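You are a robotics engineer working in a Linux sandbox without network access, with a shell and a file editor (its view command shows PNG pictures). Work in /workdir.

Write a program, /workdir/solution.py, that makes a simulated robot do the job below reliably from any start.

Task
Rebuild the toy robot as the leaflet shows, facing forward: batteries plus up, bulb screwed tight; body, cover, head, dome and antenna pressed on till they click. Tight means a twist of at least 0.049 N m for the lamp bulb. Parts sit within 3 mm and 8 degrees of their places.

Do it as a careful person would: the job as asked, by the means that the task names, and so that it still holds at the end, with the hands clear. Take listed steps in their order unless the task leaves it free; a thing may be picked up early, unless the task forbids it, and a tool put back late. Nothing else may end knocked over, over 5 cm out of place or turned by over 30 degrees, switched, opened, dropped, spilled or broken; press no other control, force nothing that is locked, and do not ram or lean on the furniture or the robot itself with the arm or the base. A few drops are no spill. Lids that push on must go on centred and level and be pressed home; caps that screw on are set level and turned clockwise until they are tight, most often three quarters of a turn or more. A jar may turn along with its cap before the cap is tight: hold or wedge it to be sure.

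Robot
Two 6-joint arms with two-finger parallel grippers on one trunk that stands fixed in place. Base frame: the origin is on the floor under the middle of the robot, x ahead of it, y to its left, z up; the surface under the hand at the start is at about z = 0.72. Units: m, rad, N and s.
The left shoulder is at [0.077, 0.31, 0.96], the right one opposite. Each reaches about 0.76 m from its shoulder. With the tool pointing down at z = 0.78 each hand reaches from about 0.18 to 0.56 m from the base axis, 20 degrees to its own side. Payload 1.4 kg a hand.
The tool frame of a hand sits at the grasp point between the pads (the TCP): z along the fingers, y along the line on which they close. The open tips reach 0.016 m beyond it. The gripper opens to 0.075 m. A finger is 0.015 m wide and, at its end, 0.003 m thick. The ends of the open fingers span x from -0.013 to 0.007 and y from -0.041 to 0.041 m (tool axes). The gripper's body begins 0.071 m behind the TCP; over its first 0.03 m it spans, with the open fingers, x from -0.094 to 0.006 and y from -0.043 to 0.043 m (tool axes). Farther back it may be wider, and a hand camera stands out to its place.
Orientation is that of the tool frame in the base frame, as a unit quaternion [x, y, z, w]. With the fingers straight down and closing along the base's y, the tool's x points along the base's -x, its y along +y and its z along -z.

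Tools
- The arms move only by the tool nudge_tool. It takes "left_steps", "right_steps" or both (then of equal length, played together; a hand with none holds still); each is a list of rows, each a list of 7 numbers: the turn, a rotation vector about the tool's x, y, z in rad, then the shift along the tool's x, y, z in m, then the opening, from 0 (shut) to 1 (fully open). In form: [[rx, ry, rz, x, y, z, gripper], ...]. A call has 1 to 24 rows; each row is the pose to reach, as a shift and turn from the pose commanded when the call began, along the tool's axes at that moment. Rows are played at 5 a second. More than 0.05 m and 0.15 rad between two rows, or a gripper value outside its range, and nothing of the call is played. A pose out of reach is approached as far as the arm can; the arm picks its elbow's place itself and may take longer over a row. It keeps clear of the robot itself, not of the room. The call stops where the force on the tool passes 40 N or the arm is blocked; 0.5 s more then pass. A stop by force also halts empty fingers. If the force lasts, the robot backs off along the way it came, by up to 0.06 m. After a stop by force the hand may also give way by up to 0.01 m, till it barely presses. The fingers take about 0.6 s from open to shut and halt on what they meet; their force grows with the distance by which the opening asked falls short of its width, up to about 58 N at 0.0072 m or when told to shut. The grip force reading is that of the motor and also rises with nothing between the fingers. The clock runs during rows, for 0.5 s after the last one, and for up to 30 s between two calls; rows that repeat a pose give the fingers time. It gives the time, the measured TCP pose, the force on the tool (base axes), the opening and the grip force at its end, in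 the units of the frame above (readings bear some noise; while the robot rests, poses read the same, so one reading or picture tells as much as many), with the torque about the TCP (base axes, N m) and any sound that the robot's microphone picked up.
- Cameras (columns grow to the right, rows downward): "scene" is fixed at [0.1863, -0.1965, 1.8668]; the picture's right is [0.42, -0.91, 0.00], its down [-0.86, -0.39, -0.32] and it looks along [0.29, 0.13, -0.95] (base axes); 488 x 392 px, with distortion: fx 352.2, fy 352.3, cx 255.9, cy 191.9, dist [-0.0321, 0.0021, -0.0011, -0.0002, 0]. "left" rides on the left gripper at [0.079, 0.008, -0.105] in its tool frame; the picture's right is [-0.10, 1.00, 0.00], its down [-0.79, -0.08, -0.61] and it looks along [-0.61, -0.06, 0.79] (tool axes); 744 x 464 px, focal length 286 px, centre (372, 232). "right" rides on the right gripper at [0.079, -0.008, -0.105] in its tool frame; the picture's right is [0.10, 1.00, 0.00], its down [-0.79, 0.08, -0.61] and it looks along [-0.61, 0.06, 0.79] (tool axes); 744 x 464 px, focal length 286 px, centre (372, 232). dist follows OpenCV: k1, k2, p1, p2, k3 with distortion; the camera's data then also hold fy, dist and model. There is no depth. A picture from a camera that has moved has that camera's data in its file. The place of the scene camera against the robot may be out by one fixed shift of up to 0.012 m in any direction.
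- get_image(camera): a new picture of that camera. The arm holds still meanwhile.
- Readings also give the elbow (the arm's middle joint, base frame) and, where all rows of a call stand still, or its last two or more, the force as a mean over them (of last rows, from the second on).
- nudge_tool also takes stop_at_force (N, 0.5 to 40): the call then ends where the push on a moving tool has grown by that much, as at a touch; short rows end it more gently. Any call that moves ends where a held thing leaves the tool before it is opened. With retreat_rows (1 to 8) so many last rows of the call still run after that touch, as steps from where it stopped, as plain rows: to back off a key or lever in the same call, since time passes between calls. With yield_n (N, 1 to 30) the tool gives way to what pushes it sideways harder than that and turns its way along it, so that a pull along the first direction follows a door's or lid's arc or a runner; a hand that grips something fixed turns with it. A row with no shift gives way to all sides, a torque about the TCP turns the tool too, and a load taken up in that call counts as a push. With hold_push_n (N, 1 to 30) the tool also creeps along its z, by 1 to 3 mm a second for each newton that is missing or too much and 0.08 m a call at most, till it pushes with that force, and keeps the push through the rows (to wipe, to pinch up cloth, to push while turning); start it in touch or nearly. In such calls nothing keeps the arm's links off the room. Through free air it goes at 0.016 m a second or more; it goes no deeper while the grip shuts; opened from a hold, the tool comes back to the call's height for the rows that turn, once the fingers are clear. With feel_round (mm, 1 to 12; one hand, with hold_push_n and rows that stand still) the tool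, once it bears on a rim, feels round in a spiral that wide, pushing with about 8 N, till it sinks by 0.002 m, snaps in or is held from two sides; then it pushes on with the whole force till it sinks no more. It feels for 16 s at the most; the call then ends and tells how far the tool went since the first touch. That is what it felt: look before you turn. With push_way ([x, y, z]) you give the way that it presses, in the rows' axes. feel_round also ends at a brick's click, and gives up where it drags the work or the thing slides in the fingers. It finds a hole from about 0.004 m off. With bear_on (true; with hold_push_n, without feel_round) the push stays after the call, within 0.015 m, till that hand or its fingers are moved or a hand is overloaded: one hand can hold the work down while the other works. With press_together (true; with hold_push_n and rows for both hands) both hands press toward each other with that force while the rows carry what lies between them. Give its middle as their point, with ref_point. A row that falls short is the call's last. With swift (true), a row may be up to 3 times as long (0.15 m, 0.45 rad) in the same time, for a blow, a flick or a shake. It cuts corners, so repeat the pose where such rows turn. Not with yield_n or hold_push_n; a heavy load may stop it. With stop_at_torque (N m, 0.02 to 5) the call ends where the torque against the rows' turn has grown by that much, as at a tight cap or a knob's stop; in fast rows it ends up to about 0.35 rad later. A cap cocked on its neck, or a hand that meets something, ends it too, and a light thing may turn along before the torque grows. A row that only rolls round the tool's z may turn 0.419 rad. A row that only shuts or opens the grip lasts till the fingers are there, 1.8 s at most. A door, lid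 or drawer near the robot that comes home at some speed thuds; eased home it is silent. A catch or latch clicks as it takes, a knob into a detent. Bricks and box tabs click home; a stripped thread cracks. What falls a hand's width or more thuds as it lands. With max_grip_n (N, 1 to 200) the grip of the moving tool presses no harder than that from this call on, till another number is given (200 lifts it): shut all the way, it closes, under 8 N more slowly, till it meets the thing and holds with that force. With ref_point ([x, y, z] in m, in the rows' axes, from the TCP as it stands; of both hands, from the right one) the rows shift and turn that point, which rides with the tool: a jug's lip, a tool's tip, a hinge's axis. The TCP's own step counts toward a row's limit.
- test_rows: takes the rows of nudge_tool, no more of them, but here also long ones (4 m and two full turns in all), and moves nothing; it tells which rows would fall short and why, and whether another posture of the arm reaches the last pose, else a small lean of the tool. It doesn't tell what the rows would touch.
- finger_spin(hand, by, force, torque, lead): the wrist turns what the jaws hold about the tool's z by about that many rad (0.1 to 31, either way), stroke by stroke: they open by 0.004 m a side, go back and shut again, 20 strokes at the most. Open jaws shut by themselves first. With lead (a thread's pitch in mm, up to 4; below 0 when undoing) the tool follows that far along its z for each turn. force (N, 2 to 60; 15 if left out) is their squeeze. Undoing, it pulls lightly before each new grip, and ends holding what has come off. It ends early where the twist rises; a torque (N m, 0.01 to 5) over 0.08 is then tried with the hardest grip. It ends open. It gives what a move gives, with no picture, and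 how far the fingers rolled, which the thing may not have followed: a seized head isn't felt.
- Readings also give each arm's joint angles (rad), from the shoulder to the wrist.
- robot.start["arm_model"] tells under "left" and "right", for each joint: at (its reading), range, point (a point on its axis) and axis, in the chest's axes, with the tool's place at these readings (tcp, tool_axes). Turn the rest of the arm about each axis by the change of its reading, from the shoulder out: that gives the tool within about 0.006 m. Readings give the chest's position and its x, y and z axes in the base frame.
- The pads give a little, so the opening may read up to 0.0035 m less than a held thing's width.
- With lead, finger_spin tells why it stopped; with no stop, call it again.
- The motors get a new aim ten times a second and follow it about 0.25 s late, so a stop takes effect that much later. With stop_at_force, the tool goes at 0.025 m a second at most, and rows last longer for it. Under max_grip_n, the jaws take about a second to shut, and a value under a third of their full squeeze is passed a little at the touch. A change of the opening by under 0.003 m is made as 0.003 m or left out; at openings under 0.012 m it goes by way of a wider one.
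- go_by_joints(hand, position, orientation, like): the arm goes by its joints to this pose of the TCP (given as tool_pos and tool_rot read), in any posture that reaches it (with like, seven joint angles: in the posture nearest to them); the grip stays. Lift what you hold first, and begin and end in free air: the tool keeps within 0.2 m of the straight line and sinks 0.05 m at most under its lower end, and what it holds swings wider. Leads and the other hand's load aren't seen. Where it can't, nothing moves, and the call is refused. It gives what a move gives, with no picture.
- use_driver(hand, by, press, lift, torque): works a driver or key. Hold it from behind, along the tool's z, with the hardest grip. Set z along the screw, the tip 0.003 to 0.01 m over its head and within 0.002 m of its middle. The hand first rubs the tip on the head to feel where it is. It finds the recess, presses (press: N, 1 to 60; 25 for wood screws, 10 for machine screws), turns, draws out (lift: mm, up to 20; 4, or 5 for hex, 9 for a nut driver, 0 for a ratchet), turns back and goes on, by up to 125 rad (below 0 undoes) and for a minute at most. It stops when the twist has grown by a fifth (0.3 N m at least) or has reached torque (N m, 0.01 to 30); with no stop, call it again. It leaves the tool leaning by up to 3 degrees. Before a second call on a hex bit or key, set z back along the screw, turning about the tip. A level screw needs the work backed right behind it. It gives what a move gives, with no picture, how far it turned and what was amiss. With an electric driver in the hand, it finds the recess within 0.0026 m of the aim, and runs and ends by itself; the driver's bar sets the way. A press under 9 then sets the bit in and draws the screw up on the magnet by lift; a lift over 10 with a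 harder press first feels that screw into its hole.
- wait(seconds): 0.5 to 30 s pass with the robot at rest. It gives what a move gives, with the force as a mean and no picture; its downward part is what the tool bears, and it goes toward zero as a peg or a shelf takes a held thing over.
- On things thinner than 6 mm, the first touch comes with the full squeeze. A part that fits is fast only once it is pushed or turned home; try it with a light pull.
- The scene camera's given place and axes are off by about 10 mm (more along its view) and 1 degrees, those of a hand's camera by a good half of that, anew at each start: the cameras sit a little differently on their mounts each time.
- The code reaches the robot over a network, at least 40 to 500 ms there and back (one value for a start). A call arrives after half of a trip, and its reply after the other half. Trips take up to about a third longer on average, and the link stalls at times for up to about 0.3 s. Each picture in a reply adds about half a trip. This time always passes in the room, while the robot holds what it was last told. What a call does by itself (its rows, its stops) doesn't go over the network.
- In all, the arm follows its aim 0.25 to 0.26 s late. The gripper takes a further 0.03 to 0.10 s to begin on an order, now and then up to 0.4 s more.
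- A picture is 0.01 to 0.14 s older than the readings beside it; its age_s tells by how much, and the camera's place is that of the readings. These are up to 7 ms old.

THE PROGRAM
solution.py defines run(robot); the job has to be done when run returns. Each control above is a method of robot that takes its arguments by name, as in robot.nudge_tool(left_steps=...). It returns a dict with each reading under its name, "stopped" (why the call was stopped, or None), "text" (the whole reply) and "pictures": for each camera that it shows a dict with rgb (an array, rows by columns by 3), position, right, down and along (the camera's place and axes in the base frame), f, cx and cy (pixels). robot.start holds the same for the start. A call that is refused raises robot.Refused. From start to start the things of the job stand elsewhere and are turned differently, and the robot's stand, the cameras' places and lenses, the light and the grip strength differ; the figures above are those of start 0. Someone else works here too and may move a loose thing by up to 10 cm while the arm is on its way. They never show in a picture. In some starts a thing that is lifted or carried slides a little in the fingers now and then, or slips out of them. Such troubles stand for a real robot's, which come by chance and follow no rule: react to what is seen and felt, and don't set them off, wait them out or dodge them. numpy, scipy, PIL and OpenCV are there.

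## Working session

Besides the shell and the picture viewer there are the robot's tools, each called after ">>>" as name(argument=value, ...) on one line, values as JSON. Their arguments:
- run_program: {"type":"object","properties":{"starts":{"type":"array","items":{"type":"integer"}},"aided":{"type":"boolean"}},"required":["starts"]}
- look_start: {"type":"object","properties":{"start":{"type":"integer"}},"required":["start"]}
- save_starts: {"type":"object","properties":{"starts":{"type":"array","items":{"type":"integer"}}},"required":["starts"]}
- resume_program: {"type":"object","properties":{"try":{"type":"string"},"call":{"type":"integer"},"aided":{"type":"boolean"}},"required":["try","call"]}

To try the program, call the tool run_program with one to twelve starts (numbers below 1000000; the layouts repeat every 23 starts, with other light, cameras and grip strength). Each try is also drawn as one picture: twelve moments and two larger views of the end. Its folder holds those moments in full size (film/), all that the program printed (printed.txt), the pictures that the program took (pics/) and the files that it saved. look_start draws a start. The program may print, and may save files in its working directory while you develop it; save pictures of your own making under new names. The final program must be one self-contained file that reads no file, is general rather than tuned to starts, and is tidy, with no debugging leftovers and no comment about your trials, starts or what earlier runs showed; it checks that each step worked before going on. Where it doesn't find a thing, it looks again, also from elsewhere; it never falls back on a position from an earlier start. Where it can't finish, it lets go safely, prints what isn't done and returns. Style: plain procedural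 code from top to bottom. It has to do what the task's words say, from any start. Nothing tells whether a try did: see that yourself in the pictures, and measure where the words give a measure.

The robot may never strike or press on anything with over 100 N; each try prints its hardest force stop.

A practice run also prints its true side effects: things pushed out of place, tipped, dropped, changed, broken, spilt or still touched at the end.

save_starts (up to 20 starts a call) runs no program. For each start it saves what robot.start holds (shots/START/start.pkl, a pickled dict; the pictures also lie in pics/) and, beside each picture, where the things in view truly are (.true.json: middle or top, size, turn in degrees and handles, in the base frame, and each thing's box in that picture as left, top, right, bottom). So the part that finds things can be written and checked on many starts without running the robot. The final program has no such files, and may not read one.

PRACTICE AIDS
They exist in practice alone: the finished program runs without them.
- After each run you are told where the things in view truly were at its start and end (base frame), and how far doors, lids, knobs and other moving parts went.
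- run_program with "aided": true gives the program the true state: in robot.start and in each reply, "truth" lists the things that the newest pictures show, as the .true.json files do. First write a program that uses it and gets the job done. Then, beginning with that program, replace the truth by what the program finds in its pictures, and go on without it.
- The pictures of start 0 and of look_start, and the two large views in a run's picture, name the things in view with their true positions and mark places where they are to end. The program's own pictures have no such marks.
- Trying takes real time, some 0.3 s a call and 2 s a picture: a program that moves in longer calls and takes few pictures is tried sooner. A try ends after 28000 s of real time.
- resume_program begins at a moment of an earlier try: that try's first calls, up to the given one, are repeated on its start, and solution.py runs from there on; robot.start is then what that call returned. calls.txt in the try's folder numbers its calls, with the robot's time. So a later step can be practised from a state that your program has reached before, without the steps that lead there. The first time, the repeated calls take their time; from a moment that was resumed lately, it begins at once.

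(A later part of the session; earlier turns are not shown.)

>>> run_program(starts=[59,81,68,60,46,48,49,51,52,40,66,67], aided=true)

```text
start 59: the program ran to its end; ended at 1977 s after 1021 calls; force stops 0; side effects: none; picture: runs/024_start59/film.png
truly, at the start (base frame, m): track base middle [0.591, -0.092, 0.767], turned -87.0 degrees; robot leg middle [0.643, 0.166, 0.761], turned -88.0 degrees; robot leg middle [0.495, 0.298, 0.733], turned -65.0 degrees; battery middle [0.49, 0.21, 0.748], turned -90.0 degrees; battery middle [0.49, 0.16, 0.748], turned -90.0 degrees; dial panel middle [0.49, 0.088, 0.754], turned -90.0 degrees; robot arm middle [0.62, -0.215, 0.779], turned -90.0 degrees; robot arm middle [0.62, -0.32, 0.779], turned -90.0 degrees; robot body middle [0.574, 0.063, 0.762], turned 122.0 degrees; shoulder cover middle [0.552, -0.25, 0.751], turned -90.0 degrees; robot head middle [0.524, -0.369, 0.757], turned -103.0 degrees; lamp bulb middle [0.471, -0.404, 0.727], turned -63.0 degrees; lamp dome middle [0.393, -0.241, 0.739], turned 146.0 degrees; antenna middle [0.406, -0.279, 0.726], turned -68.0 degrees; red price sign middle [0.29, -0.8, 0.737], turned -90.0 degrees; green size sign middle [0.37, -0.8, 0.737], turned -90.0 degrees
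truly, at the end (base frame, m): track base middle [0.307, -0.059, 0.767], turned -96.0 degrees; robot leg middle [0.309, -0.039, 0.775], turned -96.0 degrees; robot leg middle [0.305, -0.079, 0.775], turned 84.0 degrees; robot arm middle [0.302, -0.12, 0.864], turned -95.0 degrees; robot arm middle [0.313, 0.003, 0.864], turned 85.0 degrees; robot body middle [0.307, -0.059, 0.838], turned -95.0 degrees; shoulder cover middle [0.307, -0.059, 0.885], turned -95.0 degrees; robot head middle [0.307, -0.059, 0.912], turned -99.0 degrees; lamp dome middle [0.307, -0.059, 0.95], turned -84.0 degrees; antenna middle [0.307, -0.059, 0.985], turned 156.0 degrees; foam block middle [0.555, -0.28, 0.762], turned -90.0 degrees; blue t-shirt middle [0.563, -0.671, 0.752], its own corners (two of the hem, then the upper outer ends) [[0.484, -0.675, 0.721], [0.556, -0.667, 0.721], [0.612, -0.769, 0.721], [0.508, -0.594, 0.721]], the middle of its top edge [0.647, -0.693, 0.725], 21% lying open; foam block middle [0.555, 0.14, 0.728], turned -90.0 degrees
bas27 leg46 leg44 bod167 bat41 bat41 pan41 cov42 arm41 arm61 hea64 bul196 dom89 ant63 cpu170 mem381

start 81: the program ran to its end; ended at 1601 s after 908 calls; force stops 0; side effects: none; picture: runs/024_start81/film.png
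truly, at the start (base frame, m): track base middle [0.535, -0.017, 0.767], turned -26.0 degrees; robot leg middle [0.419, 0.222, 0.733], turned -112.0 degrees; robot leg middle [0.502, 0.184, 0.761], turned -3.0 degrees; battery middle [0.512, 0.315, 0.744], turned -54.0 degrees; battery middle [0.542, 0.295, 0.744], turned -98.0 degrees; dial panel middle [0.62, 0.115, 0.754], turned -3.0 degrees; robot arm middle [0.62, -0.165, 0.779], turned -90.0 degrees; robot arm middle [0.62, -0.27, 0.779], turned -90.0 degrees; robot body middle [0.625, 0.292, 0.758], turned -5.0 degrees; shoulder cover middle [0.552, -0.2, 0.751], turned -90.0 degrees; robot head middle [0.557, -0.376, 0.741], turned 112.0 degrees; lamp bulb middle [0.452, -0.244, 0.727], turned 159.0 degrees; lamp dome middle [0.479, -0.146, 0.755], turned -88.0 degrees; antenna middle [0.479, -0.424, 0.726], turned 35.0 degrees; foam block middle [0.555, -0.23, 0.762], turned -90.0 degrees; foam block middle [0.572, 0.183, 0.728], turned -3.0 degrees
truly, at the end (base frame, m): track base middle [0.314, -0.043, 0.767], turned -95.0 degrees; robot leg middle [0.312, -0.063, 0.775], turned -95.0 degrees; robot leg middle [0.315, -0.023, 0.775], turned 85.0 degrees; dial panel middle [0.293, -0.042, 0.853], turned -95.0 degrees; robot arm middle [0.309, -0.105, 0.864], turned -95.0 degrees; robot arm middle [0.319, 0.018, 0.864], turned 85.0 degrees; robot body middle [0.313, -0.043, 0.838], turned -95.0 degrees; shoulder cover middle [0.313, -0.043, 0.885], turned -95.0 degrees; robot head middle [0.314, -0.043, 0.912], turned -98.0 degrees; lamp bulb middle [0.314, -0.043, 0.937], turned -130.0 degrees; lamp dome middle [0.314, -0.043, 0.95], turned -116.0 degrees; antenna middle [0.314, -0.043, 0.985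], turned -4.0 degrees; blue t-shirt middle [0.563, -0.621, 0.752], its own corners (two of the hem, then the upper outer ends) [[0.484, -0.625, 0.721], [0.556, -0.617, 0.721], [0.612, -0.719, 0.721], [0.508, -0.544, 0.721]], the middle of its top edge [0.647, -0.643, 0.725], 21% lying open; red price sign middle [0.29, -0.75, 0.737], turned -90.0 degrees; foam block middle [0.579, -0.232, 0.762], turned -93.0 degrees; green size sign middle [0.37, -0.75, 0.737], turned -90.0 degrees
bas24 leg51 leg46 bod91 bat42 bat43 pan41 cov49 arm42 arm66 hea67 bul162 dom61 ant65 cpu139 mem367

start 68: the program ran to its end; ended at 1809 s after 969 calls; force stops 0; side effects: none; picture: runs/024_start68/film.png
truly, at the start (base frame, m): track base middle [0.599, -0.082, 0.767], turned 159.0 degrees; robot leg middle [0.546, 0.125, 0.761], turned -33.0 degrees; robot leg middle [0.575, 0.276, 0.745], turned 102.0 degrees; battery middle [0.499, 0.203, 0.748], turned -94.0 degrees; battery middle [0.521, 0.249, 0.744], turned 116.0 degrees; dial panel middle [0.49, 0.081, 0.754], turned -94.0 degrees; robot arm middle [0.62, -0.215, 0.779], turned -90.0 degrees; robot arm middle [0.62, -0.32, 0.779], turned -90.0 degrees; robot body middle [0.643, 0.073, 0.762], turned 66.0 degrees; shoulder cover middle [0.552, -0.25, 0.751], turned -90.0 degrees; robot head middle [0.516, -0.376, 0.757], turned 15.0 degrees; lamp bulb middle [0.659, -0.334, 0.727], turned -13.0 degrees; lamp dome middle [0.412, -0.094, 0.739], turned -129.0 degrees; antenna middle [0.543, -0.469, 0.726], turned -71.0 degrees; foam block middle [0.555, -0.28, 0.762], turned -90.0 degrees; foam block middle [0.559, 0.128, 0.728], turned -94.0 degrees
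truly, at the end (base frame, m): track base middle [0.317, -0.05, 0.767], turned -93.0 degrees; robot leg middle [0.316, -0.07, 0.775], turned 87.0 degrees; robot leg middle [0.318, -0.03, 0.775], turned 87.0 degrees; robot arm middle [0.32, 0.011, 0.864], turned 88.0 degrees; robot arm middle [0.315, -0.111, 0.864], turned -92.0 degrees; robot body middle [0.317, -0.05, 0.838], turned -92.0 degrees; shoulder cover middle [0.317, -0.05, 0.885], turned -92.0 degrees; robot head middle [0.317, -0.05, 0.912], turned -96.0 degrees; lamp dome middle [0.317, -0.05, 0.95], turned -89.0 degrees; antenna middle [0.317, -0.05, 0.985], turned 135.0 degrees; foam block middle [0.53, -0.253, 0.762], turned -89.0 degrees; blue t-shirt middle [0.563, -0.671, 0.752], its own corners (two of the hem, then the upper outer ends) [[0.484, -0.675, 0.721], [0.556, -0.667, 0.721], [0.612, -0.769, 0.721], [0.508, -0.594, 0.721]], the middle of its top edge [0.647, -0.693, 0.725], 21% lying open
bas24 leg48 leg42 bod133** bat42 bat40 pan44 cov44 arm53 arm83 hea60 bul181 dom59 ant58 cpu167 mem382

start 60: the program ran to its end; ended at 1793 s after 907 calls; force stops 0; side effects: none; picture: runs/024_start60/film.png
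truly, at the start (base frame, m): track base middle [0.537, -0.028, 0.767], turned 161.0 degrees; robot leg middle [0.583, 0.294, 0.761], turned 0.0 degrees; robot leg middle [0.497, 0.203, 0.761], turned 12.0 degrees; battery middle [0.445, 0.328, 0.744], turned 134.0 degrees; battery middle [0.449, 0.199, 0.748], turned -83.0 degrees; dial panel middle [0.458, 0.128, 0.754], turned -83.0 degrees; robot arm middle [0.57, -0.165, 0.779], turned -90.0 degrees; robot arm middle [0.57, -0.27, 0.779], turned -90.0 degrees; robot body middle [0.553, 0.108, 0.762], turned 93.0 degrees; shoulder cover middle [0.502, -0.2, 0.751], turned -90.0 degrees; robot head middle [0.515, -0.361, 0.741], turned 162.0 degrees; lamp bulb middle [0.416, -0.338, 0.727], turned -149.0 degrees; lamp dome middle [0.414, -0.189, 0.755], turned -103.0 degrees; antenna middle [0.42, -0.414, 0.726], turned -114.0 degrees; red price sign middle [0.24, -0.75, 0.737], turned -90.0 degrees; green size sign middle [0.32, -0.75, 0.737], turned -90.0 degrees
truly, at the end (base frame, m): track base middle [0.336, -0.031, 0.767], turned -94.0 degrees; robot leg middle [0.338, -0.011, 0.775], turned 86.0 degrees; robot leg middle [0.335, -0.051, 0.775], turned 86.0 degrees; robot arm middle [0.332, -0.092, 0.864], turned -94.0 degrees; robot arm middle [0.34, 0.031, 0.864], turned 86.0 degrees; robot body middle [0.336, -0.03, 0.838], turned -94.0 degrees; shoulder cover middle [0.336, -0.03, 0.885], turned -94.0 degrees; robot head middle [0.336, -0.03, 0.912], turned -96.0 degrees; lamp dome middle [0.336, -0.03, 0.95], turned -134.0 degrees; antenna middle [0.336, -0.03, 0.985], turned 162.0 degrees; foam block middle [0.505, -0.23, 0.762], turned -90.0 degrees; blue t-shirt middle [0.513, -0.621,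 0.752], its own corners (two of the hem, then the upper outer ends) [[0.434, -0.625, 0.721], [0.506, -0.617, 0.721], [0.562, -0.719, 0.721], [0.458, -0.544, 0.721]], the middle of its top edge [0.597, -0.643, 0.725], 21% lying open; foam block middle [0.516, 0.187, 0.728], turned -83.0 degrees; green size sign middle [0.32, -0.75, 0.737], turned -90.0 degrees; red price sign middle [0.24, -0.75, 0.737], turned -90.0 degrees
bas25 leg41 leg47 bod90 bat37 bat44 pan42 cov46 arm43 arm66 hea62 bul159 dom62 ant85 cpu157 mem370

start 46: the program ran to its end; ended at 2221 s after 1119 calls; force stops 0; side effects: none; picture: runs/024_start46/film.png
truly, at the start (base frame, m): track base middle [0.627, -0.037, 0.767], turned -81.0 degrees; robot leg middle [0.532, 0.169, 0.761], turned -13.0 degrees; robot leg middle [0.51, 0.219, 0.761], turned 64.0 degrees; battery middle [0.491, 0.327, 0.744], turned -100.0 degrees; battery middle [0.572, 0.328, 0.744], turned -39.0 degrees; dial panel middle [0.49, 0.138, 0.754], turned -90.0 degrees; robot arm middle [0.62, -0.165, 0.779], turned -90.0 degrees; robot arm middle [0.62, -0.27, 0.779], turned -90.0 degrees; robot body middle [0.671, 0.119, 0.758], turned 119.0 degrees; shoulder cover middle [0.552, -0.2, 0.751], turned -90.0 degrees; robot head middle [0.55, -0.3, 0.757], turned 0.0 degrees; lamp bulb middle [0.486, -0.34, 0.727], turned -1.0 degrees; lamp dome middle [0.487, -0.18, 0.755], turned -90.0 degrees; antenna middle [0.502, -0.397, 0.726], turned -25.0 degrees; red price sign middle [0.29, -0.75, 0.737], turned -90.0 degrees; green size sign middle [0.37, -0.75, 0.737], turned -90.0 degrees
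truly, at the end (base frame, m): track base middle [0.317, -0.04, 0.767], turned -93.0 degrees; robot leg middle [0.316, -0.059, 0.775], turned 87.0 degrees; robot leg middle [0.318, -0.02, 0.775], turned 87.0 degrees; dial panel middle [0.297, -0.039, 0.853], turned -93.0 degrees; robot arm middle [0.32, 0.022, 0.864], turned 87.0 degrees; robot arm middle [0.314, -0.101, 0.864], turned -93.0 degrees; robot body middle [0.317, -0.04, 0.838], turned -93.0 degrees; shoulder cover middle [0.317, -0.04, 0.885], turned -93.0 degrees; robot head middle [0.317, -0.04, 0.912], turned -96.0 degrees; lamp dome middle [0.317, -0.04, 0.95], turned 86.0 degrees; antenna middle [0.317, -0.04, 0.985], turned -41.0 degrees; foam block middle [0.556, -0.231, 0.762], turned -90.0 degrees; blue t-shirt middle [0.563, -0.621, 0.752], its own corners (two of the hem, then the upper outer ends) [[0.484, -0.625, 0.721], [0.556, -0.617, 0.721], [0.612, -0.719, 0.721], [0.508, -0.544, 0.721]], the middle of its top edge [0.647, -0.643, 0.725], 21% lying open; foam block middle [0.555, 0.19, 0.728], turned -90.0 degrees; red price sign middle [0.29, -0.75, 0.737], turned -90.0 degrees; green size sign middle [0.37, -0.75, 0.737], turned -90.0 degrees
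bas26 leg58* leg63 bod172 bat42 bat121* pan42 cov45 arm43 arm62 hea61 bul174 dom65 ant87 cpu286 mem384

start 48: the program ran to its end; ended at 1656 s after 907 calls; force stops 0; side effects: none; picture: runs/024_start48/film.png
truly, at the start (base frame, m): track base middle [0.535, -0.078, 0.767], turned 58.0 degrees; robot leg middle [0.552, 0.124, 0.761], turned -117.0 degrees; robot leg middle [0.547, 0.262, 0.745], turned -66.0 degrees; battery middle [0.49, 0.21, 0.748], turned -90.0 degrees; battery middle [0.49, 0.16, 0.748], turned -90.0 degrees; dial panel middle [0.49, 0.088, 0.754], turned -90.0 degrees; robot arm middle [0.62, -0.215, 0.779], turned -90.0 degrees; robot arm middle [0.62, -0.32, 0.779], turned -90.0 degrees; robot body middle [0.605, 0.045, 0.762], turned 175.0 degrees; shoulder cover middle [0.552, -0.25, 0.751], turned -90.0 degrees; robot head middle [0.557, -0.398, 0.752], turned 96.0 degrees; lamp bulb middle [0.487, -0.44, 0.727], turned -143.0 degrees; lamp dome middle [0.481, -0.2, 0.755], turned -80.0 degrees; antenna middle [0.466, -0.399, 0.726], turned 19.0 degrees; foam block middle [0.555, -0.28, 0.762], turned -90.0 degrees; foam block middle [0.555, 0.14, 0.728], turned -90.0 degrees
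truly, at the end (base frame, m): track base middle [0.327, -0.036, 0.767], turned -93.0 degrees; robot leg middle [0.328, -0.016, 0.775], turned 88.0 degrees; robot leg middle [0.326, -0.055, 0.775], turned 87.0 degrees; dial panel middle [0.306, -0.035, 0.853], turned -92.0 degrees; robot arm middle [0.33, 0.026, 0.864], turned 88.0 degrees; robot arm middle [0.324, -0.097, 0.864], turned -92.0 degrees; robot body middle [0.327, -0.036, 0.838], turned -92.0 degrees; shoulder cover middle [0.327, -0.036, 0.885], turned -92.0 degrees; robot head middle [0.327, -0.036, 0.912], turned -96.0 degrees; lamp dome middle [0.327, -0.036, 0.95], turned -35.0 degrees; antenna middle [0.327, -0.036, 0.985], turned 139.0 degrees; foam block middle [0.555, -0.28, 0.762], turned -90.0 degrees; foam block middle [0.555, 0.14, 0.728], turned -90.0 degrees; blue t-shirt middle [0.563, -0.671, 0.752], its own corners (two of the hem, then the upper outer ends) [[0.484, -0.675, 0.721], [0.556, -0.667, 0.721], [0.612, -0.769, 0.721], [0.508, -0.594, 0.721]], the middle of its top edge [0.647, -0.693, 0.725], 21% lying open
bas26 leg47 leg49 bod101 bat40 bat40 pan38 cov45 arm43 arm63 hea94 bul140 dom62 ant61 cpu126 mem377

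start 49: the program ran to its end; ended at 2261 s after 1022 calls; force stops 0; side effects: none; picture: runs/024_start49/film.png
truly, at the start (base frame, m): track base middle [0.625, -0.073, 0.767], turned 99.0 degrees; robot leg middle [0.598, 0.309, 0.745], turned 58.0 degrees; robot leg middle [0.49, 0.214, 0.761], turned 83.0 degrees; battery middle [0.527, 0.232, 0.744], turned -172.0 degrees; battery middle [0.487, 0.142, 0.748], turned -91.0 degrees; dial panel middle [0.486, 0.07, 0.754], turned -91.0 degrees; robot arm middle [0.62, -0.215, 0.779], turned -90.0 degrees; robot arm middle [0.62, -0.32, 0.779], turned -90.0 degrees; robot body middle [0.625, 0.062, 0.762], turned 173.0 degrees; shoulder cover middle [0.552, -0.25, 0.751], turned -90.0 degrees; robot head middle [0.578, -0.417, 0.741], turned -132.0 degrees; lamp bulb middle [0.466, -0.406, 0.727], turned 38.0 degrees; lamp dome middle [0.38, -0.178, 0.739], turned -8.0 degrees; antenna middle [0.46, -0.443, 0.726], turned -139.0 degrees; foam block middle [0.552, 0.121, 0.728], turned -91.0 degrees; foam block middle [0.555, -0.28, 0.762], turned -90.0 degrees
truly, at the end (base frame, m): track base middle [0.319, -0.039, 0.767], turned -92.0 degrees; robot leg middle [0.319, -0.02, 0.775], turned 88.0 degrees; robot leg middle [0.318, -0.059, 0.775], turned 88.0 degrees; dial panel middle [0.298, -0.039, 0.853], turned -91.0 degrees; robot arm middle [0.318, -0.101, 0.864], turned -90.0 degrees; robot body middle [0.318, -0.039, 0.838], turned -91.0 degrees; shoulder cover middle [0.318, -0.039, 0.885], turned -90.0 degrees; robot head middle [0.319, -0.039, 0.912], turned -94.0 degrees; lamp bulb middle [0.319, -0.039, 0.937], turned -62.0 degrees; lamp dome middle [0.319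, -0.039, 0.95], turned 165.0 degrees; antenna middle [0.319, -0.039, 0.985], turned -152.0 degrees; foam block middle [0.555, -0.28, 0.762], turned -90.0 degrees; blue t-shirt middle [0.563, -0.671, 0.752], its own corners (two of the hem, then the upper outer ends) [[0.484, -0.675, 0.721], [0.556, -0.667, 0.721], [0.612, -0.769, 0.721], [0.508, -0.594, 0.721]], the middle of its top edge [0.647, -0.693, 0.725], 21% lying open
bas26 leg48 leg48 bod120 bat47 bat41 pan43 cov55 arm41 arm59 hea61 bul201 dom80 ant94 cpu166 mem383

start 51: the program ran to its end; ended at 1852 s after 904 calls; force stops 0; side effects: none; picture: runs/024_start51/film.png
truly, at the start (base frame, m): track base middle [0.591, -0.085, 0.767], turned -83.0 degrees; robot leg middle [0.477, 0.3, 0.745], turned 31.0 degrees; robot leg middle [0.571, 0.273, 0.745], turned 18.0 degrees; battery middle [0.491, 0.246, 0.744], turned 167.0 degrees; battery middle [0.492, 0.156, 0.748], turned -90.0 degrees; dial panel middle [0.492, 0.084, 0.754], turned -90.0 degrees; robot arm middle [0.62, -0.215, 0.779], turned -90.0 degrees; robot arm middle [0.62, -0.32, 0.779], turned -90.0 degrees; robot body middle [0.607, 0.066, 0.762], turned 149.0 degrees; shoulder cover middle [0.553, -0.25, 0.751], turned -90.0 degrees; robot head middle [0.576, -0.409, 0.749], turned -15.0 degrees; lamp bulb middle [0.45, -0.362, 0.727], turned -179.0 degrees; lamp dome middle [0.484, -0.198, 0.755], turned 3.0 degrees; antenna middle [0.487, -0.41, 0.726], turned 102.0 degrees; foam block middle [0.557, 0.137, 0.728], turned -90.0 degrees; foam block middle [0.555, -0.28, 0.762], turned -90.0 degrees
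truly, at the end (base frame, m): track base middle [0.361, -0.035, 0.767], turned -91.0 degrees; robot leg middle [0.36, -0.055, 0.775], turned -91.0 degrees; robot leg middle [0.361, -0.015, 0.775], turned 89.0 degrees; dial panel middle [0.34, -0.034, 0.853], turned -91.0 degrees; robot arm middle [0.362, 0.027, 0.864], turned 89.0 degrees; robot arm middle [0.359, -0.096, 0.864], turned -91.0 degrees; robot body middle [0.36, -0.035, 0.838], turned -91.0 degrees; shoulder cover middle [0.36, -0.035, 0.885], turned -91.0 degrees; robot head middle [0.361, -0.035, 0.912], turned -93.0 degrees; lamp bulb middle [0.361, -0.035, 0.937], turned -72.0 degrees; lamp dome middle [0.361, -0.035, 0.95], turned -64.0 degrees; foam block middle [0.556, -0.28, 0.762], turned -90.0 degrees; blue t-shirt middle [0.563, -0.671, 0.752], its own corners (two of the hem, then the upper outer ends) [[0.484, -0.675, 0.721], [0.556, -0.667, 0.721], [0.612, -0.769, 0.721], [0.508, -0.594, 0.721]], the middle of its top edge [0.647, -0.693, 0.725], 21% lying open
bas25 leg47 leg45 bod93* bat40 bat44 pan44 cov46 arm45 arm65 hea65 bul157 dom61 ant69 cpu144 mem365

start 52: the program ran to its end; ended at 1997 s after 922 calls; force stops 0; side effects: none; picture: runs/024_start52/film.png
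truly, at the start (base frame, m): track base middle [0.596, -0.171, 0.767], turned -56.0 degrees; robot leg middle [0.506, 0.206, 0.745], turned 140.0 degrees; robot leg middle [0.52, 0.084, 0.761], turned 8.0 degrees; battery middle [0.42, 0.182, 0.744], turned -78.0 degrees; battery middle [0.445, 0.058, 0.748], turned -90.0 degrees; dial panel middle [0.445, -0.014, 0.754], turned -90.0 degrees; robot arm middle [0.57, -0.315, 0.779], turned -90.0 degrees; robot arm middle [0.57, -0.42, 0.779], turned -90.0 degrees; robot body middle [0.504, -0.022, 0.762], turned 110.0 degrees; shoulder cover middle [0.502, -0.35, 0.751], turned -90.0 degrees; robot head middle [0.536, -0.504, 0.751], turned -146.0 degrees; lamp bulb middle [0.43, -0.512, 0.727], turned 86.0 degrees; lamp dome middle [0.317, -0.315, 0.74], turned 56.0 degrees; antenna middle [0.343, -0.373, 0.726], turned 68.0 degrees; foam block middle [0.505, -0.38, 0.762], turned -90.0 degrees
truly, at the end (base frame, m): track base middle [0.314, -0.05, 0.767], turned -94.0 degrees; robot leg middle [0.312, -0.07, 0.775], turned 86.0 degrees; robot leg middle [0.316, -0.029, 0.775], turned 86.0 degrees; robot arm middle [0.31, -0.111, 0.864], turned -94.0 degrees; robot arm middle [0.318, 0.012, 0.864], turned 86.0 degrees; robot body middle [0.314, -0.05, 0.838], turned -94.0 degrees; shoulder cover middle [0.314, -0.05, 0.885], turned -94.0 degrees; robot head middle [0.314, -0.05, 0.912], turned -95.0 degrees; lamp dome middle [0.314, -0.05, 0.95], turned -136.0 degrees; antenna middle [0.314, -0.05, 0.985], turned 160.0 degrees; foam block middle [0.505, -0.38, 0.762], turned -90.0 degrees
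bas27 leg46 leg44 bod132 bat40 bat43 pan42 cov47 arm52 arm67 hea59 bul136 dom59 ant70 cpu132 mem374

start 40: the program ran to its end; ended at 1668 s after 933 calls; force stops 0; side effects: none; picture: runs/024_start40/film.png
truly, at the start (base frame, m): track base middle [0.645, -0.076, 0.767], turned 163.0 degrees; robot leg middle [0.698, 0.159, 0.733], turned -170.0 degrees; robot leg middle [0.545, 0.146, 0.761], turned 15.0 degrees; battery middle [0.52, 0.25, 0.744], turned 154.0 degrees; battery middle [0.482, 0.149, 0.748], turned -95.0 degrees; dial panel middle [0.475, 0.078, 0.754], turned -95.0 degrees; robot arm middle [0.614, -0.219, 0.779], turned -92.0 degrees; robot arm middle [0.611, -0.324, 0.779], turned -92.0 degrees; robot body middle [0.625, 0.073, 0.762], turned 9.0 degrees; shoulder cover middle [0.546, -0.251, 0.751], turned -92.0 degrees; robot head middle [0.54, -0.351, 0.757], turned -2.0 degrees; lamp bulb middle [0.482, -0.446, 0.727], turned -28.0 degrees; lamp dome middle [0.459, -0.196, 0.755], turned 161.0 degrees; antenna middle [0.454, -0.407, 0.726], turned -5.0 degrees; foam block middle [0.547, -0.281, 0.762], turned -92.0 degrees
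truly, at the end (base frame, m): 
bas25 leg44 leg72* bod90 bat41 bat44 pan40 cov42 arm43 arm65 hea67 bul180 dom61 ant61 cpu141 mem380

start 66: the program ran to its end; ended at 920 s after 558 calls; force stops 0; side effects: none; picture: runs/024_start66/film.png
truly, at the start (base frame, m): track base middle [0.609, -0.073, 0.767], turned -64.0 degrees; robot leg middle [0.577, 0.284, 0.745], turned -87.0 degrees; robot leg middle [0.472, 0.29, 0.733], turned 18.0 degrees; battery middle [0.49, 0.21, 0.748], turned -90.0 degrees; battery middle [0.49, 0.16, 0.748], turned -90.0 degrees; dial panel middle [0.49, 0.088, 0.754], turned -90.0 degrees; robot arm middle [0.62, -0.215, 0.779], turned -90.0 degrees; robot arm middle [0.62, -0.32, 0.779], turned -90.0 degrees; robot body middle [0.667, 0.084, 0.759], turned -68.0 degrees; shoulder cover middle [0.553, -0.25, 0.751], turned -90.0 degrees; robot head middle [0.52, -0.414, 0.741], turned -85.0 degrees; lamp bulb middle [0.487, -0.305, 0.742], turned -90.0 degrees; lamp dome middle [0.47, -0.074, 0.74], turned -130.0 degrees; antenna middle [0.447, -0.331, 0.726], turned 81.0 degrees; red price sign middle [0.29, -0.8, 0.737], turned -90.0 degrees; green size sign middle [0.37, -0.8, 0.737], turned -90.0 degrees
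truly, at the end (base frame, m): track base middle [0.328, -0.038, 0.767], turned -135.0 degrees; robot leg middle [0.342, -0.024, 0.775], turned 45.0 degrees; robot leg middle [0.314, -0.051, 0.775], turned -136.0 degrees; battery middle [0.486, 0.23, 0.748], turned -87.0 degrees; battery middle [0.488, 0.18, 0.748], turned -87.0 degrees; dial panel middle [0.491, 0.108, 0.754], turned -88.0 degrees; robot arm middle [0.62, -0.215, 0.779], turned -90.0 degrees; robot arm middle [0.62, -0.32, 0.779], turned -90.0 degrees; robot body middle [0.823, 0.076, 0.746], turned -52.0 degrees; shoulder cover middle [0.553, -0.25, 0.751], turned -90.0 degrees; robot head middle [0.52, -0.414, 0.741], turned -85.0 degrees; lamp bulb middle [0.487, -0.305, 0.742], turned -90.0 degrees; lamp dome middle [0.47, -0.074, 0.74], turned -130.0 degrees; antenna middle [0.447, -0.331, 0.726], turned 81.0 degrees; foam block middle [0.555, -0.28, 0.762], turned -90.0 degrees; foam block middle [0.554, 0.163, 0.728], turned -88.0 degrees
bas27 leg79 leg48 bod!345************ cpu159 mem206

start 67: the program ran to its end; ended at 2523 s after 1090 calls; force stops 0; side effects: none; picture: runs/024_start67/film.png
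truly, at the start (base frame, m): track base middle [0.551, -0.027, 0.767], turned 3.0 degrees; robot leg middle [0.566, 0.353, 0.745], turned -47.0 degrees; robot leg middle [0.571, 0.207, 0.761], turned 178.0 degrees; battery middle [0.488, 0.248, 0.748], turned -96.0 degrees; battery middle [0.52, 0.308, 0.744], turned -105.0 degrees; dial panel middle [0.475, 0.127, 0.754], turned -96.0 degrees; robot arm middle [0.62, -0.165, 0.779], turned -90.0 degrees; robot arm middle [0.62, -0.27, 0.779], turned -90.0 degrees; robot body middle [0.539, 0.127, 0.762], turned -114.0 degrees; shoulder cover middle [0.553, -0.2, 0.751], turned -90.0 degrees; robot head middle [0.647, -0.361, 0.749], turned 36.0 degrees; lamp bulb middle [0.483, -0.346, 0.727], turned 32.0 degrees; lamp dome middle [0.37, -0.192, 0.739], turned 115.0 degrees; antenna middle [0.668, -0.275, 0.726], turned 94.0 degrees; red price sign middle [0.29, -0.75, 0.737], turned -90.0 degrees; green size sign middle [0.37, -0.75, 0.737], turned -90.0 degrees
truly, at the end (base frame, m): track base middle [0.336, -0.036, 0.767], turned -93.0 degrees; robot leg middle [0.336, -0.056, 0.775], turned 87.0 degrees; robot leg middle [0.338, -0.016, 0.775], turned -93.0 degrees; dial panel middle [0.315, -0.034, 0.853], turned -92.0 degrees; robot arm middle [0.334, -0.097, 0.864], turned -92.0 degrees; robot arm middle [0.338, 0.026, 0.864], turned 88.0 degrees; robot body middle [0.336, -0.036, 0.838], turned -92.0 degrees; shoulder cover middle [0.336, -0.036, 0.885], turned -92.0 degrees; robot head middle [0.336, -0.036, 0.912], turned -95.0 degrees; lamp dome middle [0.336, -0.036, 0.95], turned 8.0 degrees; antenna middle [0.336, -0.036, 0.985], turned 160.0 degrees; foam block middle [0.534, -0.206,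 0.762], turned -90.0 degrees; blue t-shirt middle [0.563, -0.62, 0.752], its own corners (two of the hem, then the upper outer ends) [[0.484, -0.625, 0.721], [0.556, -0.617, 0.721], [0.613, -0.719, 0.721], [0.509, -0.544, 0.721]], the middle of its top edge [0.647, -0.643, 0.725], 21% lying open; foam block middle [0.546, 0.172, 0.728], turned -96.0 degrees; red price sign middle [0.29, -0.75, 0.737], turned -90.0 degrees; green size sign middle [0.37, -0.75, 0.737], turned -90.0 degrees
bas26 leg42 leg40 bod142* bat44 bat41 pan41 cov45 arm54 arm63 hea105 bul165 dom85 ant139 cpu220 mem372
```

```bash
cd /workdir; ls; ls runs | tail -30; ps aux | grep -e t_bg -e mem | head; grep -e NONE -e LOST -e PU tmp/bg1.txt | head -40
```

```text
__pycache__
build.py
dev
pics
runs
shots
solution.py
src
start0
tmp
022_start21
022_start3
022_start4
022_start5
022_start6
022_start9
023_start30
023_start36
023_start37
023_start38
023_start41
023_start42
023_start45
023_start47
023_start54
023_start56
023_start58
023_start62
024_start40
024_start46
024_start48
024_start49
024_start51
024_start52
024_start59
024_start60
024_start66
024_start67
024_start68
024_start81
agent    14854  0.0  0.0   4320  2640 ?        S    23:08   0:00 grep -e t_bg -e mem
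```

```bash
cd /workdir; wc src/*; cat src/j_run.py
```

```text
   174    967   6314 src/a_geometry.py
   188   1717  11827 src/b_shapes.py
   202   1556  11324 src/c_vision.py
   189    954   7283 src/d_world.py
   149   1090   7884 src/e_room.py
   205   1454  10963 src/f_motion.py
   446   3631  26431 src/g_sight.py
   257   2525  17623 src/h_plan.py
   468   2742  21975 src/i_skills.py
   221   1013   8822 src/j_run.py
  2499  17649 130446 total


# ---------------------------------------------------------------- The job

def troubles():
    return RuntimeError, LookupError, np.linalg.LinAlgError, now['robot'].Refused


def survey():
    for hand, swings in (('left', [0, -24]), ('right', [-15, 12])):
        for q in lookouts(hand, swings):
            with contextlib.suppress(RuntimeError):
                go(hand, q, 75 * MM)
                look(hand)
        with contextlib.suppress(RuntimeError):
            go(hand, home(hand))


def sighted(kind):
    """A loose part of a kind that is known and proves to be there, or None. One that has been moved already comes first, then the nearest."""
    for name in sorted(loose(kind), key=lambda name: (-frames[name].get('handled', 0), middle_of(name)[0])):
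        if trust_in(name) and inspect(name):
            return name
    return None


def locate(kind):
    """Finds a loose part: where it was, else round about there, else anywhere on the table."""
    name = sighted(kind)
    places = [middle_of(other) * [1, 1, 0] for other in loose(kind)]
    grid = [np.array([x, y, 0]) for x in (0.28, 0.42, 0.56, 0.69) for y in np.arange(-0.5, 0.4, 0.14)]
    start = places[0] if places else np.array([0.55, 0.2 if kind in ('leg', 'battery', 'panel', 'body') else -0.3, 0])
    for k, place in enumerate(places + sorted(grid, key=lambda place: np.linalg.norm(place - start))):
        if name:
            break
        with contextlib.suppress(RuntimeError):
            look_at(place + [(x, y, TABLE + 0.02) for x in (-0.04, 0.04) for y in (-0.04, 0.04)], 0.25 if k < len(places) else 0.19, 20)
            name = sighted(kind)
    if not name:
        raise LookupError(f'no {kind} is to be seen')
    return name


def make_way(name, step):
    """Sets a neighbour aside, or gives the thing or a foam a shove. Tells whether there was such a thing to do."""
    other, push = way_out(name, step) or (None, None)
    if push:
        shove(other, **push)
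    elif other and inspect(other):
        move = plan(other, None)
        if move:
            pick(other, move)
            set_aside(other)
    frames[name].update(fumbles=0, handled=1)
    return other is not None


def set_aside(name):
    move = not frames[name]['misses'] and plan(name, None)
    if move:
        put_down(name, move['target'])
    else:
        put_back(name)


def advance(step):
    """Takes a part one move nearer to its seat."""
    kind, held = step[0], riding('left') + riding('right')
    if frames.get('base', {}).get('lost'):
        frames['base'].pop('step', None)
        frames['base']['trust'] = 0
        frames[locate('base')].update(step=STEPS[0], lost=False)
    if held and (kind_of(held[0]) != kind or frames[held[0]]['misses']):
        return set_aside(held[0])
    if step in HEADINGS and not held and abs(askew(HEADINGS[step])) > 8 * DEG and now['turns'] < 3:
        now['turns'] += 1
        return turn_toy(askew(HEADINGS[step]))
    name = held[0] if held else locate(kind)
    if not held:
        move = plan(name, step)
        if (move is None or frames[name]['fumbles'] > 1) and make_way(name, step):
            return
        if move is None:
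            raise RuntimeError(f'the {kind} cannot be gripped as it lies')
        pick(name, move)
    frames[name]['handled'] = 1
    move = plan(name, step)
    if move is None:
        set_aside(name)
    elif move['last'] and kind != 'base':
        put_in(name, step, move['target'])
    else:
        put_down(name, move['target'])
        if move['last']:
            frames[name]['step'] = step


def finish(name, step):
    """Checks a part that has been put in, and presses or screws it if it needs that. Tells whether it is home."""
    kind, frame = step[0], frames[name]
    if kind == 'base':
        off = off_seat(name, step) if inspect(name) else np.ones(6)
        if np.abs(off[:3]).max() > 8 * DEG or np.abs(off[3:]).max() > 0.015:
            del frame['step']
        return 'step' in frame
    look_at_toy(name, step, kind in LET_GO or frame['reviews'] > 0)
    off = off_seat(name, step)
    if (kind in CLICKS and now['clicked']) or (frame.get('tight') and off[5] < 2 * MM):
        return True
    astray = frame['misses'] or np.abs(off[:3]).max() > 12 * DEG or np.abs(off[3:5]).max() > 4 * MM or off[5] > (ENTRY[kind] + 2) * MM
    if kind not in CLICKS + ('bulb',) and off[5] < 2.2 * MM and not astray:
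        return True
    if frame['reviews'] < (2 if astray else kind in LET_GO):
        return review(name, step)
    if astray or frame['presses'] > 3:
        return unseat(name, step)
    frame.update(presses=frame['presses'] + 1, reviews=0)
    if kind == 'bulb':
        frame['tight'] = screw_tight(name, step)
    else:
        (press_on_top if kind in CLICKS and kind != 'antenna' else press_by_grip)(name, step)
        disturb(name, 1, [0.5, 0.5, 2 if kind in CLICKS else 5])
    return False


def review(name, step):
    """Takes both cameras to new views of a part that does not seem to be in its seat."""
    frames[name]['reviews'] += 1
    for hand in (now['worker'], OTHER[now['worker']]):
        with contextlib.suppress(RuntimeError):
            watch_from_aside(hand, step, hand, [arms[OTHER[hand]]['q']])
    return False


def unseat(name, step):
    """Counts a part as loose again, unless a thread holds it."""
    if 'tight' in frames[name] and off_seat(name, step)[5] < 3 * MM:
        raise RuntimeError('the bulb does not get tight')
    frames[name]['lift'] = hover_of(step[0])[2, 3] - off_seat(name, step)[5]
    del frames[name]['step']
    move_onto('room', name)
    raise RuntimeError(f'the {step[0]} is not in its seat')


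def make_fast(name, step):
    """From now on the part counts as a piece of the toy."""
    if step[0] != 'base':
        enter(name, step[1], seat_of(step), spread_about(np.eye(4), foot_of(step[0]), [0.4, 0.4, 1.2], [0.35, 0.35, 0.25]))
    frames[name].update(home=True, rivals=[])
    now['clicked'] = False


def recover():
    """After a mishap: forgets what has left the jaws, and backs the hands off."""
    for hand, arm in arms.items():
        for name in riding(hand):
            if has_slipped(name):
                move_onto('room', name)
                frames[name].update(pose=rise(TABLE + 0.02 - middle_of(name)[2]) @ where(name), trust=0, best=0, misses=1)
        with contextlib.suppress(*troubles()):
            if not riding(hand) and arm['opening'] < arm['width'] - 1.5 * MM:
                set_jaws(hand, arm['width'] + 7 * MM)
            for k in range(3 if riding(hand) else 1):
                if gap_at(hand, arm['q'], False) < (0.02 if riding(hand) and not k else 0.008):
                    glide(hand, rise(LIFT) @ where(hand), 0.005) if riding(hand) else draw_back(hand)
    helper = OTHER[now['worker']]
    for hand in (helper, now['worker'], helper):
        with contextlib.suppress(*troubles()):
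            if travel_of(arms[helper]['q'], home(helper)) > 0.03:
                go(hand, home(hand), beside=[])


def do_step(step):
    """Works at one step of the leaflet till it is done, or has failed too often."""
    now['failed'], now['turns'], mishaps = [], 0, 0
    for _ in range(30):
        now['trying'] = []
        try:
            name = next((name for name in known() if frames[name].get('step') == step), None)
            if name is None:
                advance(step)
            elif finish(name, step):
                make_fast(name, step)
                return True
        except troubles() as trouble:
            print(f'Trouble: {trouble}.')
            now['failed'] += now['trying']
            mishaps += 6 if isinstance(trouble, LookupError) else 1
            recover()
            if mishaps > 11:
                break
    return False


def stand_clear():
    """Puts down whatever is held, or else lets it go just over the table, and takes both hands away."""
    for hand in SIDE:
        with contextlib.suppress(*troubles()):
            for name in riding(hand):
                set_aside(name)
        with contextlib.suppress(*troubles()):
            go(hand, home(hand))
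            for name in riding(hand):
                with contextlib.suppress(RuntimeError):
                    glide(hand, rise(TABLE + 0.002 - placed(where(hand), hand_balls(hand))[:, 2].min()) @ where(hand), stop_at_force=12)
                let_go(name)
                go(hand, home(hand))


def run(robot):
    begin(robot)
    undone = STEPS
    try:
        for hand in SIDE:
            calibrate_camera(hand)
        survey()
        undone = list(itertools.dropwhile(do_step, STEPS))
    except troubles() as trouble:
        print(f'Trouble: {trouble}.')
    stand_clear()
    print('Not done: ' + ', '.join(step[0] for step in undone) + '.' if undone else 'The toy robot is built.')
```

```bash
cd /workdir; cat dev/lg.sh; ls runs/024_start66; grep -n -e "== " -e Trouble runs/024_start66/log.txt | head -60; cat tmp/bg1.txt | tail -30
```

```text
# usage: lg.sh RUN FROMSTEP TOSTEP [extra grep -v patterns]
d=$(ls -d /workdir/runs/*$1 | tail -1)
sed -n "/STEP $2 /,/STEP $(($3+1)) /p" $d/log.txt | grep -v -e ' look:' -e 'glide:' -e 'aim_camera' -e 'every row is in' -e 'lead_in $' -e ' inspect [a-z]' -e 'take_hold [a-z]' -e 'put_in[ :]' -e 'let_go [a-z]' -e 'put_down[ :]' ${4:+-e "$4"} ${5:+-e "$5"} | sed -e 's/ [0-9]*s\] */] /' -e 's/look_at_toy: //' | cut -c1-${W:-150}
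calls.txt
film
film.png
log.txt
pics
printed.txt
rec.pkl
solution.py
state_0.pkl
state_1.pkl
state_2.pkl
state_3.pkl
state_4.pkl
47:[54 64s] ======== STEP 0 ('base', 'room', (0, 0, 0), 0)
86:[81 112s] ======== STEP 1 ('leg', 'base', (20, 0, 30), 0)
163:[160 244s] ======== STEP 2 ('leg', 'base', (-20, 0, 30), 0)
219:[208 326s] ======== STEP 3 ('body', 'base', (0, 0, 80), 0)
651:[520 841s] PRINT Trouble: the body cannot be gripped as it lies.
664:[523 847s] PRINT Trouble: the body cannot be gripped as it lies.
677:[526 853s] PRINT Trouble: the body cannot be gripped as it lies.
690:[529 859s] PRINT Trouble: the body cannot be gripped as it lies.
703:[532 865s] PRINT Trouble: the body cannot be gripped as it lies.
716:[535 871s] PRINT Trouble: the body cannot be gripped as it lies.
729:[538 877s] PRINT Trouble: the body cannot be gripped as it lies.
742:[541 883s] PRINT Trouble: the body cannot be gripped as it lies.
755:[544 889s] PRINT Trouble: the body cannot be gripped as it lies.
768:[547 895s] PRINT Trouble: the body cannot be gripped as it lies.
781:[550 901s] PRINT Trouble: the body cannot be gripped as it lies.
794:[553 908s] PRINT Trouble: the body cannot be gripped as it lies.
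bash: line 297: setsid: command not found
```

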